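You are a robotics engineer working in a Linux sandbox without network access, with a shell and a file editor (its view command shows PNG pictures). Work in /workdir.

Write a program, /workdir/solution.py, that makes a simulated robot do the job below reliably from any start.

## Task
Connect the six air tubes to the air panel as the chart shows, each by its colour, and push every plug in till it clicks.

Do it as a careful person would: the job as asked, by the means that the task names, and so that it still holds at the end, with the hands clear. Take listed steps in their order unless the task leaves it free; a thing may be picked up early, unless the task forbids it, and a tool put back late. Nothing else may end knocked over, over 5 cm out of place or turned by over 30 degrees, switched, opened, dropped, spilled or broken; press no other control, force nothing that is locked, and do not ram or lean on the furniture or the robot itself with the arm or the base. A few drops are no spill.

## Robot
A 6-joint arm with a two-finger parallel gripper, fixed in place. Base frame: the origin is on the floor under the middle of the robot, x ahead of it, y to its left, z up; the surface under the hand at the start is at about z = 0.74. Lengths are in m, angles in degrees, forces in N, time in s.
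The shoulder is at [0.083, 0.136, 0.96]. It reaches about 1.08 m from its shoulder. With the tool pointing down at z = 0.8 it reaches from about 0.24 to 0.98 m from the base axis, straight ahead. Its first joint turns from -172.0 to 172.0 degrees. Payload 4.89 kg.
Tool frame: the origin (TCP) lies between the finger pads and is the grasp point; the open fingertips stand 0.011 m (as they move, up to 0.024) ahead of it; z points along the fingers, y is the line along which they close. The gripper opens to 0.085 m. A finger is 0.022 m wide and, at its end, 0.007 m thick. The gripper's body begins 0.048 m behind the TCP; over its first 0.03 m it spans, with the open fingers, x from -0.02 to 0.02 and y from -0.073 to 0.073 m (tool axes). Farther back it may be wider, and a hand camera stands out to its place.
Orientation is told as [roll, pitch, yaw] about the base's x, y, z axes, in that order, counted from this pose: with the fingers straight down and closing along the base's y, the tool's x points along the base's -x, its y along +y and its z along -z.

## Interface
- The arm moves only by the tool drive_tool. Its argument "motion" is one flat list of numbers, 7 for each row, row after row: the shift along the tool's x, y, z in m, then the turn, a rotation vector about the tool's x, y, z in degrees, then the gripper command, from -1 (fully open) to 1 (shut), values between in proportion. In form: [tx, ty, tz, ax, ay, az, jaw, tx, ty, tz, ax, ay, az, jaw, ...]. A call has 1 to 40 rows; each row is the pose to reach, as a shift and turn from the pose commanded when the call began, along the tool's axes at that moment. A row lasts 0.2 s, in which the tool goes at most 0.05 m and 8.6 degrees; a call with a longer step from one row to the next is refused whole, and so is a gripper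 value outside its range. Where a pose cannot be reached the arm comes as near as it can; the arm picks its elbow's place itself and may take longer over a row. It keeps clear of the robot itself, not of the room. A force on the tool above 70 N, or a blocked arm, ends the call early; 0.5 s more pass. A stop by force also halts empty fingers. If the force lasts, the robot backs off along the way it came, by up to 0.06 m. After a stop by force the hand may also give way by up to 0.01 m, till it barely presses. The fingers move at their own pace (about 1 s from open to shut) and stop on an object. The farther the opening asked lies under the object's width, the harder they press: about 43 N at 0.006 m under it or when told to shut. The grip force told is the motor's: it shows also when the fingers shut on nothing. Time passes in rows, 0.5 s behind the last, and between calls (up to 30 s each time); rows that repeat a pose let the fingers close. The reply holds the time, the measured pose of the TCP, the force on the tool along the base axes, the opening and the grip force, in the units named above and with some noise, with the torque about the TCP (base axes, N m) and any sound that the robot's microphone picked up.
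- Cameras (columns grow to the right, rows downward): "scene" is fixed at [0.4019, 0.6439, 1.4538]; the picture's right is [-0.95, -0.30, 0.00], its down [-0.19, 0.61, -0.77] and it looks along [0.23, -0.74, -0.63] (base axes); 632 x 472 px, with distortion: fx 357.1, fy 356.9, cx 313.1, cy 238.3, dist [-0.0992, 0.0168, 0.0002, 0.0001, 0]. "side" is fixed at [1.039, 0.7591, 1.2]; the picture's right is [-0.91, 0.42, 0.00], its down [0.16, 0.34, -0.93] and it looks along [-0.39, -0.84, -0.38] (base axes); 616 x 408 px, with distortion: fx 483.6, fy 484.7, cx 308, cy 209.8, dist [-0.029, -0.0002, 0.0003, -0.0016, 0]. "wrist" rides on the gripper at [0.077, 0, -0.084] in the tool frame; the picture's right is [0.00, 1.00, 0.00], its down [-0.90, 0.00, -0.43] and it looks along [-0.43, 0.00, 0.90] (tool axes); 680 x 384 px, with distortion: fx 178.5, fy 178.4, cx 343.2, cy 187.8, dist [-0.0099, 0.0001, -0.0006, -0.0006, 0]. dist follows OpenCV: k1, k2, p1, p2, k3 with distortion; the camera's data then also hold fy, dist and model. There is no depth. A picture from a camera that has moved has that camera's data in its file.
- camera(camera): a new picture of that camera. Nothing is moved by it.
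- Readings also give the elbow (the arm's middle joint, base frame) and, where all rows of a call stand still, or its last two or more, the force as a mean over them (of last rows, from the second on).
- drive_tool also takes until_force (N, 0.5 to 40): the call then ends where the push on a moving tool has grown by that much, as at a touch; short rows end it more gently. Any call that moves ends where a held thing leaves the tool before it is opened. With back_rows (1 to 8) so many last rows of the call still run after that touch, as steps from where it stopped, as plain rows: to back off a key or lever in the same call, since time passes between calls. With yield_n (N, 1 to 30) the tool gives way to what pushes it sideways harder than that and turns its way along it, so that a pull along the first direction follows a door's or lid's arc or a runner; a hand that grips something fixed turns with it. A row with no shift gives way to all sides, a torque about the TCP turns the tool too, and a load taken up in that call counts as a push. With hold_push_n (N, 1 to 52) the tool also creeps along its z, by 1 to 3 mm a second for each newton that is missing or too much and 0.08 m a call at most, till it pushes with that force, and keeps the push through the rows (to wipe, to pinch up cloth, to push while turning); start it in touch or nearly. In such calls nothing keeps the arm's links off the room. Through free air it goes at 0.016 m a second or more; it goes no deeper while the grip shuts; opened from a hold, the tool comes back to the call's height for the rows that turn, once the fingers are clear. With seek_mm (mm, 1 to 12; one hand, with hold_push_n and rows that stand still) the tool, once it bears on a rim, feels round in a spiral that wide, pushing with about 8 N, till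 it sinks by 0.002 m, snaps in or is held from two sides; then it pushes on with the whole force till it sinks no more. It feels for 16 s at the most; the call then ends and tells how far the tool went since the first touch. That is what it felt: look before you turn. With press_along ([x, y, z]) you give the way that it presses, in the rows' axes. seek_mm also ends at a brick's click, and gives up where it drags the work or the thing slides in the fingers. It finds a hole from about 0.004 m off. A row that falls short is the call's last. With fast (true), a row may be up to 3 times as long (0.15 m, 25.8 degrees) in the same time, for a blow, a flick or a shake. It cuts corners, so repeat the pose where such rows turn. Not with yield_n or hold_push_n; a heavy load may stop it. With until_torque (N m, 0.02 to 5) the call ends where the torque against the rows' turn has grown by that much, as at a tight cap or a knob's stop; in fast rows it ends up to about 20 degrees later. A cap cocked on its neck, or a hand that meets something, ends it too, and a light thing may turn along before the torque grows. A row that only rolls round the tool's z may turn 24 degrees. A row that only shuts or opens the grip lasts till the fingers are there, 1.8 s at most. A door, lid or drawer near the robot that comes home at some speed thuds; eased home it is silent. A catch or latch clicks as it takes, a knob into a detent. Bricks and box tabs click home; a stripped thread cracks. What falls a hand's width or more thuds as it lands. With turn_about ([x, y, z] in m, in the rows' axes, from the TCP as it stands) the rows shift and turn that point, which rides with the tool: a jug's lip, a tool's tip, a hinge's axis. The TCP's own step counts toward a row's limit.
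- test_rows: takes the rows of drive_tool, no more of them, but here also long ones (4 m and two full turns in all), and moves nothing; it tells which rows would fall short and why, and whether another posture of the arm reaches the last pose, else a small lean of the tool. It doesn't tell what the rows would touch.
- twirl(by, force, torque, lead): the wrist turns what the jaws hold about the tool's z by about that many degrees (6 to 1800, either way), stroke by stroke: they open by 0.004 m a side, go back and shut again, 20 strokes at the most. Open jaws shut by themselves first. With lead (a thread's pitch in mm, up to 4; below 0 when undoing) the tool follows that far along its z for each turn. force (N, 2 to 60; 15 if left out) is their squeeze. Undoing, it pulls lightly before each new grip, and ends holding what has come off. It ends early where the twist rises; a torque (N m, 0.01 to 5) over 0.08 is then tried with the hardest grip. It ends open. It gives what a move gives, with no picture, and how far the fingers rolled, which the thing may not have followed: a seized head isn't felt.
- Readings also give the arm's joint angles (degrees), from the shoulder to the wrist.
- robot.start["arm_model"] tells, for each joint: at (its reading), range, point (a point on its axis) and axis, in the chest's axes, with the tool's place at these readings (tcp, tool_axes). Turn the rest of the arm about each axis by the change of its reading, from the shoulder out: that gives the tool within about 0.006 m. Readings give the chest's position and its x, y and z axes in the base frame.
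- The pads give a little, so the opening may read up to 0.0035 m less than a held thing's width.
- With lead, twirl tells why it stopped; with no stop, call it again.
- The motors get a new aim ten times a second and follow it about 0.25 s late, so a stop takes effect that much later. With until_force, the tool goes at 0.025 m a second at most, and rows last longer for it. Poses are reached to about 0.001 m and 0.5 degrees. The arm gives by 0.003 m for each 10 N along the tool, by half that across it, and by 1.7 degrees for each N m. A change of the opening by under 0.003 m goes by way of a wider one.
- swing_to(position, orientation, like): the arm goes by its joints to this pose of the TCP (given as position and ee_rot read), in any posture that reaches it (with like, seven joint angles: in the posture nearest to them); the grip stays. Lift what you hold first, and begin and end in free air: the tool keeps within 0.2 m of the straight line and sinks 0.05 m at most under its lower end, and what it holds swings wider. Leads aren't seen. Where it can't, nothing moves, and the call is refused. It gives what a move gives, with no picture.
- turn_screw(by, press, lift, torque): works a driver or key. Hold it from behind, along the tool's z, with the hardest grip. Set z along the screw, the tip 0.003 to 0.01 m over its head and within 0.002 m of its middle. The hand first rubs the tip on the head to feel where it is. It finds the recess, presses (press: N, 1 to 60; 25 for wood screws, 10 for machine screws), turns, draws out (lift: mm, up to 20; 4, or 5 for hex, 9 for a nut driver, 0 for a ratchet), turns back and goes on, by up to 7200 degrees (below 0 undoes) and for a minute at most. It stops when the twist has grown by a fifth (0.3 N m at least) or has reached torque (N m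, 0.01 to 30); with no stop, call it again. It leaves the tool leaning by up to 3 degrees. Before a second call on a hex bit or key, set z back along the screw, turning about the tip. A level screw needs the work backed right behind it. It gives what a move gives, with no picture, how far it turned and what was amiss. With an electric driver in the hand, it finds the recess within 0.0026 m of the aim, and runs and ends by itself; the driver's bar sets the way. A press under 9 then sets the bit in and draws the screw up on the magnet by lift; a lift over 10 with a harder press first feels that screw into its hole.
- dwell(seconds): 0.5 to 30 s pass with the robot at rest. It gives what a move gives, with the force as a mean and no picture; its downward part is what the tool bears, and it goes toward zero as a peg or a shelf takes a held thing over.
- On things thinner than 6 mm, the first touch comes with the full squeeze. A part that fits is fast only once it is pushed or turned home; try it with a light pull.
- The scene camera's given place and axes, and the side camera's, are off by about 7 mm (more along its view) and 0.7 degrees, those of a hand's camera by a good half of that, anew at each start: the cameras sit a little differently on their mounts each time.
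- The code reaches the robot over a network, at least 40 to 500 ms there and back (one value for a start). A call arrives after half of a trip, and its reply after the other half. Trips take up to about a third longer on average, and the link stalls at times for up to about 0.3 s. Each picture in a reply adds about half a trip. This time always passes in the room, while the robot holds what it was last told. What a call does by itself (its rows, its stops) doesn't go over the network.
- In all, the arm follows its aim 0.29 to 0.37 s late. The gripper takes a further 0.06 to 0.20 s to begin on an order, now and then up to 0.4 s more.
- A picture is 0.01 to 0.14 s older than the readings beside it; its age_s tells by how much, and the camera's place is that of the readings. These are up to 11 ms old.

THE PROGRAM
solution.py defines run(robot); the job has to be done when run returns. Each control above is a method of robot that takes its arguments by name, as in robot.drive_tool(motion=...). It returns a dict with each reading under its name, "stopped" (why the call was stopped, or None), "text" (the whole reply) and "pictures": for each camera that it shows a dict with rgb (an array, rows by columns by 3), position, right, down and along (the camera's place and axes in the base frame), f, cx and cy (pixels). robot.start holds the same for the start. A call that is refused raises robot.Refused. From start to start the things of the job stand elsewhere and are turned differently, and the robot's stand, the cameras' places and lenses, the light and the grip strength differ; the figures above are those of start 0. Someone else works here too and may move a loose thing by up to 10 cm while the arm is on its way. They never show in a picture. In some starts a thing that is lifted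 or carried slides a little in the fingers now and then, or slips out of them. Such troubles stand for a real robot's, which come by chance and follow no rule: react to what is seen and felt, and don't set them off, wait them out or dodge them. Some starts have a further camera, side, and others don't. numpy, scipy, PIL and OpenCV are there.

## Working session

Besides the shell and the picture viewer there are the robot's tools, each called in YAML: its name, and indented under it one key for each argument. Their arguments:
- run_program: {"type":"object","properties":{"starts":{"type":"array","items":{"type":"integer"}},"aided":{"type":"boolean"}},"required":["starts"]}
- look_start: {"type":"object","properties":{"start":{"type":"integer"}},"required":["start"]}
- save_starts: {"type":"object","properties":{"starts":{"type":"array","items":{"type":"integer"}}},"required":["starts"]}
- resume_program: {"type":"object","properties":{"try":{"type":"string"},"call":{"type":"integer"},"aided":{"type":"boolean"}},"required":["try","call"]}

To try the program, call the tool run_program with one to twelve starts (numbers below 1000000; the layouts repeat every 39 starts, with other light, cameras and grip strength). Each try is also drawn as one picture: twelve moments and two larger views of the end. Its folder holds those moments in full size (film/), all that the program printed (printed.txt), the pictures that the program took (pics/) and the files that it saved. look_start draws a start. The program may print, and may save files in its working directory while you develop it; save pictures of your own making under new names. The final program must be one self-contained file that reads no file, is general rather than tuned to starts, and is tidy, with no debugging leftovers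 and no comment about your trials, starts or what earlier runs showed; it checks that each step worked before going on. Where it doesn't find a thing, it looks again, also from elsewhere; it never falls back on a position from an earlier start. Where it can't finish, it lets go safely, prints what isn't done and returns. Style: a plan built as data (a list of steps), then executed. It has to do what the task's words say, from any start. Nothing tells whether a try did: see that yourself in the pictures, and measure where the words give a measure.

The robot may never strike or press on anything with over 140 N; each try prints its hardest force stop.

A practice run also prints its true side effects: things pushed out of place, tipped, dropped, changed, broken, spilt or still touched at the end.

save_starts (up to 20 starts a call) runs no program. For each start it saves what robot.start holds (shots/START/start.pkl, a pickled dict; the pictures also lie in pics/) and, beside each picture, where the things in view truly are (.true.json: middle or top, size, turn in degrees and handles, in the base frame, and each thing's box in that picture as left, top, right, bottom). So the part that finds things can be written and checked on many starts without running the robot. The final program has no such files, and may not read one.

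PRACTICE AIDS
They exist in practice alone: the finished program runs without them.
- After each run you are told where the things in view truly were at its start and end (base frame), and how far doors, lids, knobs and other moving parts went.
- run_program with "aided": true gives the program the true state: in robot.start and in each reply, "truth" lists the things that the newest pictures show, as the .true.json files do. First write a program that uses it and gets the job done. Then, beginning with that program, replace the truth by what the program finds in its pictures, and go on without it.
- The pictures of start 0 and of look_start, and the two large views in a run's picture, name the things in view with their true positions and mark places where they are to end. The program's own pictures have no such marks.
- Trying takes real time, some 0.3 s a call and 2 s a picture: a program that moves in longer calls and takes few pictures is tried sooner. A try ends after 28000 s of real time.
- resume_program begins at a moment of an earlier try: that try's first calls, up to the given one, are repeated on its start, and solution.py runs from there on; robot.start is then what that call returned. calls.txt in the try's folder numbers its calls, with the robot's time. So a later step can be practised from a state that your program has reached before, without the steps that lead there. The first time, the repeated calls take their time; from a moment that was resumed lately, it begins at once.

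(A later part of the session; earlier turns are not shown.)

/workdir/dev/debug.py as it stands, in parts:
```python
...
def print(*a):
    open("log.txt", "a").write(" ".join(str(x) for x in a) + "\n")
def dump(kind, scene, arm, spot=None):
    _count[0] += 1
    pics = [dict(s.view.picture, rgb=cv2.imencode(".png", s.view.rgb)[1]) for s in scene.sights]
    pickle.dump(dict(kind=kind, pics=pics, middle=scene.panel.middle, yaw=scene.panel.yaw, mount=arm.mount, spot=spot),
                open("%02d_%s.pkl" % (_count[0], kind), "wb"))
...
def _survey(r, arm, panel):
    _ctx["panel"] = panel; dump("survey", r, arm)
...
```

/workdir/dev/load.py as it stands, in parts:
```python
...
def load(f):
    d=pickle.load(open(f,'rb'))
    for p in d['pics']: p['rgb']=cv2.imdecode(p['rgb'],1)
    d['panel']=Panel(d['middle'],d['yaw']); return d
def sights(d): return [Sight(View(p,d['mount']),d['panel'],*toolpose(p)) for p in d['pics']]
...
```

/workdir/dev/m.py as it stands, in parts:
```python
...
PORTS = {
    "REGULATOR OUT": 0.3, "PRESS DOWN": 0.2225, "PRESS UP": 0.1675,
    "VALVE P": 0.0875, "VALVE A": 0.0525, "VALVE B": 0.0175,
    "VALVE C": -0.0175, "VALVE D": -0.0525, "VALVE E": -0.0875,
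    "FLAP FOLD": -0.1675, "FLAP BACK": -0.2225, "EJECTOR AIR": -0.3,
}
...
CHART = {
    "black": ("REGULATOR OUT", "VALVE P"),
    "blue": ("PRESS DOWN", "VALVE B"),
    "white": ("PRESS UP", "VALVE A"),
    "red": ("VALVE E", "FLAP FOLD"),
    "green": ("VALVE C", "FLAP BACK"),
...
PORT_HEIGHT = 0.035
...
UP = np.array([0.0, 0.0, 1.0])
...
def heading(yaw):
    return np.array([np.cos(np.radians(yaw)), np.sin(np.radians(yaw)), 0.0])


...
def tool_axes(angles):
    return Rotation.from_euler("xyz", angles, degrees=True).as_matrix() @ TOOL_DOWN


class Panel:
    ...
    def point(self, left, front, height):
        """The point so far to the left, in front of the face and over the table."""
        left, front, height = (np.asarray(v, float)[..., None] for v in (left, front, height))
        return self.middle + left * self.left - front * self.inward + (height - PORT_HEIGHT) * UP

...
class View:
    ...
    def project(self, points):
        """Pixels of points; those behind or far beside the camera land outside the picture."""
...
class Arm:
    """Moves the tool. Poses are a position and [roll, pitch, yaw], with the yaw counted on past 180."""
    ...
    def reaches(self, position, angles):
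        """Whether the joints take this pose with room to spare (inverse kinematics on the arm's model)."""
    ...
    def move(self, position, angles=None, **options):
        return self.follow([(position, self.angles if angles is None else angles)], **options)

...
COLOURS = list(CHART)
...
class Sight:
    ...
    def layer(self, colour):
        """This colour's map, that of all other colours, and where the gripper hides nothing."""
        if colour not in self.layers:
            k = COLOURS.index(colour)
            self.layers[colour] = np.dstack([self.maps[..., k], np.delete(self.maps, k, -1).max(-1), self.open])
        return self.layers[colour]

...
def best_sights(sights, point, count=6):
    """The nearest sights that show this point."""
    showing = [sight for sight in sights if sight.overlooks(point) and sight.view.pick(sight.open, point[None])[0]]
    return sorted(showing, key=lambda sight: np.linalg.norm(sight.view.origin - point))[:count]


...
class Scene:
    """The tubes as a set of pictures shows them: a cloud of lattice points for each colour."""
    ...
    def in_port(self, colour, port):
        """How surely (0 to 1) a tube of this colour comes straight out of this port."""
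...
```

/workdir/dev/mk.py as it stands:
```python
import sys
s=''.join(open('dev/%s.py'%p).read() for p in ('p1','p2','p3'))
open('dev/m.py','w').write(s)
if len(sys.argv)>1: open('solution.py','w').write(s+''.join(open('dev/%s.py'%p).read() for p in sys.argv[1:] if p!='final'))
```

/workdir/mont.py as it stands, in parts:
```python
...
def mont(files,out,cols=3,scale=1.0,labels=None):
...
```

```bash
cd /workdir; cat > dev/t25.py <<'E'
from load import *
for r in sys.argv[1:]:
    f=sorted(glob.glob('runs/%s/*_survey.pkl'%r))[-1]
    d=load(f); sc=Scene.__new__(Scene); sc.sights=sights(d); sc.panel=d['panel']
    print(r,' '.join('%s:%.2f'%(c[:2],sc.in_port(c,p)) for c in COLOURS for p in CHART[c]))
    if 'start0' in r:
        ims=[]
        for port in CHART['white']:
            points = sc.panel.point(PORTS[port], np.r_[0.01:0.024:0.003, 0.036:0.056:0.003], PORT_HEIGHT)
            for s in best_sights(sc.sights, points[0]):
                x,y=s.view.project(points[5]).astype(int); h=35
                im=cv2.copyMakeBorder(s.view.rgb[...,::-1],h,h,h,h,0)[y:y+2*h,x:x+2*h]; m=cv2.copyMakeBorder(s.layer('white')[...,[0,0,0]],h,h,h,h,0)[y:y+2*h,x:x+2*h]
                im,m=[cv2.resize(v,None,fx=2,fy=2,interpolation=cv2.INTER_CUBIC) for v in (im,m)]
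                for q in s.view.project(points): cv2.circle(m,tuple(((q-(x-h,y-h)+.5)*2).astype(int)),1,(255,0,255),-1)
                ims+=[im,m]
        mont(ims,'view/a.png',cols=12)
E
python3 dev/t25.py 013_start0 013_start1 013_start10 013_start3
```

```text
013_start0 bl:1.00 bl:1.00 bl:1.00 bl:1.00 wh:0.55 wh:0.77 re:1.00 re:1.00 gr:1.00 gr:1.00 ye:1.00 ye:1.00
013_start1 bl:1.00 bl:1.00 bl:1.00 bl:1.00 wh:0.93 wh:0.80 re:1.00 re:1.00 gr:1.00 gr:1.00 ye:1.00 ye:1.00
013_start10 bl:1.00 bl:1.00 bl:0.98 bl:1.00 wh:0.70 wh:0.83 re:1.00 re:1.00 gr:1.00 gr:1.00 ye:1.00 ye:1.00
013_start3 bl:0.84 bl:1.00 bl:1.00 bl:1.00 wh:1.00 wh:1.00 re:1.00 re:1.00 gr:1.00 gr:1.00 ye:1.00 ye:0.00
```

View /workdir/view/a.png

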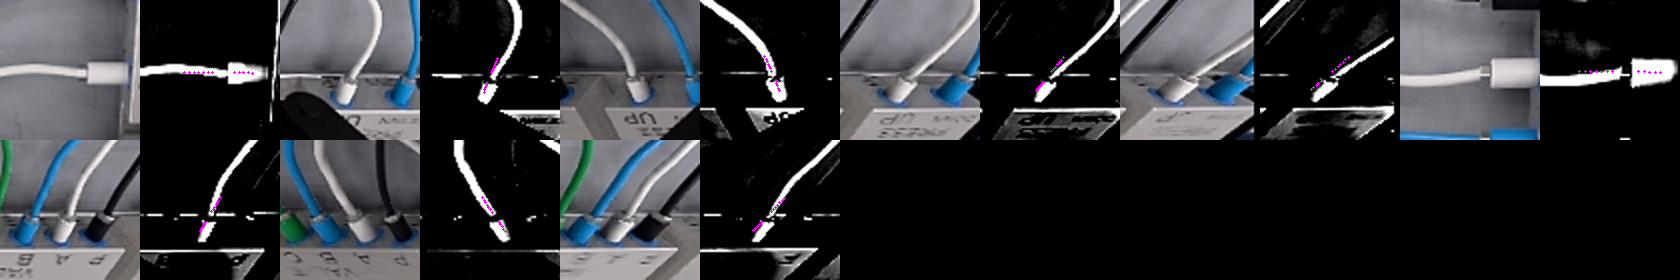

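```bash
cd /workdir; cat > dev/expC.py <<'E'


def run(robot):
    import pickle
    arm = Arm(robot)
    arm.move(np.array([0.45, -0.25, 1.0]), np.array([0, 0, -50.]))
    rnd = np.random.default_rng(1)
    out = []
    while len(out) < 420:
        b, r = rnd.uniform(-105, 0), rnd.uniform(0.18, 0.6)
        z = rnd.choice([0.765, 0.8, 0.86, 0.93, 1.05, 1.25])
        a = np.array([rnd.uniform(-15, 15), rnd.uniform(-15, 15), rnd.uniform(-220, 120)])
        p = r * heading(b) + z * UP
        if not arm.reaches(p, a):
            continue
        rows = []
        for k in (0.25, 0.5, 0.75, 1):
            turn = Rotation.from_matrix(arm.axes.T @ tool_axes(arm.angles + k * (a - arm.angles))).as_rotvec(degrees=True)
            rows += [*(k * (p - arm.position)) @ arm.axes, *turn, 0]
        try:
            t = robot.test_rows(motion=[float(v) for v in rows])["text"]
        except robot.Refused as e:
            t = "REFUSED " + str(e)
        out.append((b, r, z, a, t))
    pickle.dump(out, open("probe.pkl", "wb"))
    print(sum("every row" in o[-1] for o in out))
E
python3 dev/mk.py expC
```

```text
(no output)
```

run_program:
  starts: [38,24,17]

```text
start 38: the program ran to its end; ended at 96 s after 421 calls; force stops 0; side effects: none; picture: runs/016_start38/film.png
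truly, at the start (base frame, m): black air tube middle [0.532, 0.083, 0.743]; black plug middle [0.686, 0.242, 0.747], turned -49.0 degrees; black plug middle [0.379, -0.077, 0.747], turned 137.0 degrees; blue air tube middle [0.608, -0.081, 0.76]; blue plug middle [0.8, 0.013, 0.8], turned -55.0 degrees; blue plug middle [0.408, -0.163, 0.747], turned 111.0 degrees; white air tube middle [0.559, -0.142, 0.744]; white plug middle [0.696, -0.038, 0.747], turned 129.0 degrees; white plug middle [0.421, -0.246, 0.747], turned -56.0 degrees; red air tube middle [0.689, -0.108, 0.784]; red plug middle [0.606, 0.017, 0.75], turned 4.0 degrees; red plug middle [0.773, -0.236, 0.787], turned -129.0 degrees; green air tube middle [0.669, -0.033, 0.744]; green plug middle [0.838, 0.104, 0.747], turned 134.0 degrees; green plug middle [0.489, -0.155, 0.747], turned -58.0 degrees; yellow air tube middle [0.528, 0.015, 0.743]
truly, at the end (base frame, m): black air tube middle [0.532, 0.083, 0.743]; black plug middle [0.686, 0.242, 0.747], turned -49.0 degrees; black plug middle [0.379, -0.077, 0.747], turned 137.0 degrees; blue air tube middle [0.608, -0.081, 0.76]; blue plug middle [0.8, 0.013, 0.8], turned -55.0 degrees; blue plug middle [0.408, -0.163, 0.747], turned 111.0 degrees; white air tube middle [0.559, -0.142, 0.744]; white plug middle [0.696, -0.038, 0.747], turned 129.0 degrees; white plug middle [0.421, -0.246, 0.747], turned -56.0 degrees; red air tube middle [0.689, -0.108, 0.784]; red plug middle [0.606, 0.017, 0.75], turned 4.0 degrees; red plug middle [0.773, -0.236, 0.787], turned -129.0 degrees; green air tube middle [0.669, -0.033, 0.744]; green plug middle [0.838, 0.104, 0.747], turned 134.0 degrees; green plug middle [0.489, -0.155, 0.747], turned -58.0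 degrees; yellow air tube middle [0.528, 0.015, 0.743]
325

start 24: the program ran to its end; ended at 65 s after 421 calls; force stops 0; side effects: none; picture: runs/016_start24/film.png
truly, at the start (base frame, m): black air tube middle [0.665, -0.062, 0.743]; black plug middle [0.831, 0.085, 0.747], turned -54.0 degrees; black plug middle [0.5, -0.209, 0.747], turned 133.0 degrees; blue air tube middle [0.596, -0.28, 0.743]; blue plug middle [0.746, -0.123, 0.747], turned -45.0 degrees; blue plug middle [0.446, -0.438, 0.747], turned -45.0 degrees; white air tube middle [0.655, -0.309, 0.744]; white plug middle [0.793, -0.207, 0.747], turned 131.0 degrees; white plug middle [0.516, -0.412, 0.747], turned -67.0 degrees; red air tube middle [0.799, -0.229, 0.744]; red plug middle [0.908, -0.119, 0.747], turned 138.0 degrees; red plug middle [0.69, -0.339, 0.747], turned -46.0 degrees; green air tube middle [0.816, -0.135, 0.743]; green plug middle [0.983, 0.005, 0.747], turned -56.0 degrees; green plug middle [0.65, -0.275, 0.747], turned 134.0 degrees; yellow air tube middle [0.553, -0.196, 0.743]
truly, at the end (base frame, m): black air tube middle [0.665, -0.062, 0.743]; black plug middle [0.831, 0.085, 0.747], turned -54.0 degrees; black plug middle [0.5, -0.209, 0.747], turned 133.0 degrees; blue air tube middle [0.596, -0.28, 0.743]; blue plug middle [0.746, -0.123, 0.747], turned -45.0 degrees; blue plug middle [0.446, -0.438, 0.747], turned -45.0 degrees; white air tube middle [0.655, -0.309, 0.744]; white plug middle [0.793, -0.207, 0.747], turned 131.0 degrees; white plug middle [0.516, -0.412, 0.747], turned -67.0 degrees; red air tube middle [0.799, -0.229, 0.744]; red plug middle [0.908, -0.119, 0.747], turned 138.0 degrees; red plug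 middle [0.69, -0.339, 0.747], turned -46.0 degrees; green air tube middle [0.816, -0.135, 0.743]; green plug middle [0.983, 0.005, 0.747], turned -56.0 degrees; green plug middle [0.65, -0.275, 0.747], turned 134.0 degrees; yellow air tube middle [0.553, -0.196, 0.743]
321

start 17: the program ran to its end; ended at 213 s after 421 calls; force stops 0; side effects: none; picture: runs/016_start17/film.png
truly, at the start (base frame, m): black air tube middle [0.417, -0.462, 0.743]; black plug middle [0.638, -0.465, 0.747], turned 94.0 degrees; black plug middle [0.2, -0.429, 0.747], turned -101.0 degrees; blue air tube middle [0.295, -0.635, 0.743]; blue plug middle [0.51, -0.671, 0.747], turned -100.0 degrees; blue plug middle [0.08, -0.6, 0.747], turned -99.0 degrees; white air tube middle [0.236, -0.673, 0.744]; white plug middle [0.408, -0.673, 0.747], turned 94.0 degrees; white plug middle [0.063, -0.674, 0.747], turned -96.0 degrees; red air tube middle [0.452, -0.617, 0.744]; red plug middle [0.606, -0.63, 0.747], turned 88.0 degrees; red plug middle [0.298, -0.603, 0.747], turned -96.0 degrees; green air tube middle [0.322, -0.53, 0.743]; green plug middle [0.533, -0.584, 0.747], turned 78.0 degrees; green plug middle [0.112, -0.471, 0.747], turned 71.0 degrees; yellow air tube middle [0.238, -0.563, 0.746]
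truly, at the end (base frame, m): black air tube middle [0.417, -0.462, 0.743]; black plug middle [0.638, -0.465, 0.747], turned 94.0 degrees; black plug middle [0.2, -0.429, 0.747], turned -101.0 degrees; blue air tube middle [0.295, -0.635, 0.743]; blue plug middle [0.51, -0.671, 0.747], turned -100.0 degrees; blue plug middle [0.08, -0.6, 0.747], turned -99.0 degrees; white air tube middle [0.236, -0.673, 0.744]; white plug middle [0.408, -0.673, 0.747], turned 94.0 degrees; white plug middle [0.063, -0.674, 0.747], turned -96.0 degrees; red air tube middle [0.452, -0.617, 0.744]; red plug middle [0.606, -0.63, 0.747], turned 88.0 degrees; red plug middle [0.298, -0.603, 0.747], turned -96.0 degrees; green air tube middle [0.322, -0.53, 0.743]; green plug middle [0.533, -0.584, 0.747], turned 78.0 degrees; green plug middle [0.112, -0.471, 0.747], turned 71.0 degrees; yellow air tube middle [0.238, -0.563, 0.746]
321
```

```bash
cd /workdir; cat > dev/t26.py <<'E'
import pickle,numpy as np,re,collections,cv2
R={s:pickle.load(open('runs/016_start%d/probe.pkl'%s,'rb')) for s in (38,24,17)}
im=np.full((700,1500,3),255,np.uint8)
for k,(s,out) in enumerate(R.items()):
    print(s,collections.Counter(re.sub(r'[\d.]+','#',t)[:90] for *_,t in out).most_common(8))
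    for b,r,z,a,t in out:
        ok='every row' in t
        x,y=r*np.cos(np.radians(b)),r*np.sin(np.radians(b))
        cv2.circle(im,(int(k*500+30-y*700),int(480-x*700)),int(3+(z-0.75)*10),(0,160,0) if ok else ((0,0,255) if 'body' in t else (255,0,0)),-1 if z<0.9 else 1)
    for r in (0.2,0.3,0.4,0.5): cv2.circle(im,(k*500+30,480),int(r*700),(150,150,150),1)
cv2.imwrite('view/a.png',im)
for b,r,z,a,t in R[24]:
    j=b-np.degrees(np.arcsin(min(1,0.136/r)))
    if 'every' not in t and j>-95: print('%.0f %.2f %.2f j1~%.0f'%(b,r,z,j),a.round(),t[18:110])
E
python3 dev/t26.py
```

```text
38 [('every row is in reach', 325), ("would fall short: row # (row #: the arm would meet the robot's body; short by # m and # de", 79), ("would fall short: row #, # (row #: the arm would meet the robot's body; short by # m and #", 16)]
24 [('every row is in reach', 321), ("would fall short: row # (row #: the arm would meet the robot's body; short by # m and # de", 83), ("would fall short: row #, # (row #: the arm would meet the robot's body; short by # m and #", 16)]
17 [('every row is in reach', 321), ("would fall short: row # (row #: the arm would meet the robot's body; short by # m and # de", 82), ("would fall short: row #, # (row #: the arm would meet the robot's body; short by # m and #", 17)]
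-17 0.20 0.93 j1~-59 [   2.    4. -135.] row 4 (row 4: the arm would meet the robot's body; short by 0.059 m and 15.0 degrees; no cle
-39 0.26 1.25 j1~-70 [ -0.   1. -57.] row 4 (row 4: the arm would meet the robot's body; short by 0.01 m and 0.0 degrees; no clear
-24 0.23 1.25 j1~-61 [  5. -13.  65.] row 4 (row 4: the arm would meet the robot's body; short by 0.027 m and 8.0 degrees; no clea
-73 0.44 1.25 j1~-91 [  9. -11. -63.] row 4 (row 4: the arm would meet the robot's body; short by 0.043 m and 2.0 degrees; no clea
-75 0.41 1.05 j1~-94 [  5.  -8. -61.] row 4 (row 4: the arm would meet the robot's body; short by 0.016 m and 1.0 degrees; no clea
-67 0.33 1.25 j1~-92 [ 14. -11. -33.] row 4 (row 4: the arm would meet the robot's body; short by 0.071 m and 4.0 degrees; no clea
-18 0.22 0.93 j1~-56 [  8.  15. -46.] row 4 (row 4: the arm would meet the robot's body; short by 0.01 m and 1.0 degrees; no clear
-52 0.27 1.25 j1~-82 [  4.   4. -72.] row 4 (row 4: the arm would meet the robot's body; short by 0.033 m and 2.0 degrees; another
-67 0.33 0.86 j1~-91 [  -8.   12. -180.] row 4 (row 4: the arm would meet the robot's body; short by 0.009 m and 3.0 degrees; no clea
-7 0.22 0.93 j1~-46 [ -14.   14. -165.] row 4 (row 4: the arm would meet the robot's body; short by 0.072 m and 24.0 degrees; no cle
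-28 0.22 0.93 j1~-66 [ -15.   14. -204.] row 4 (row 4: the arm would meet the robot's body; short by 0.059 m and 30.0 degrees; no cle
```

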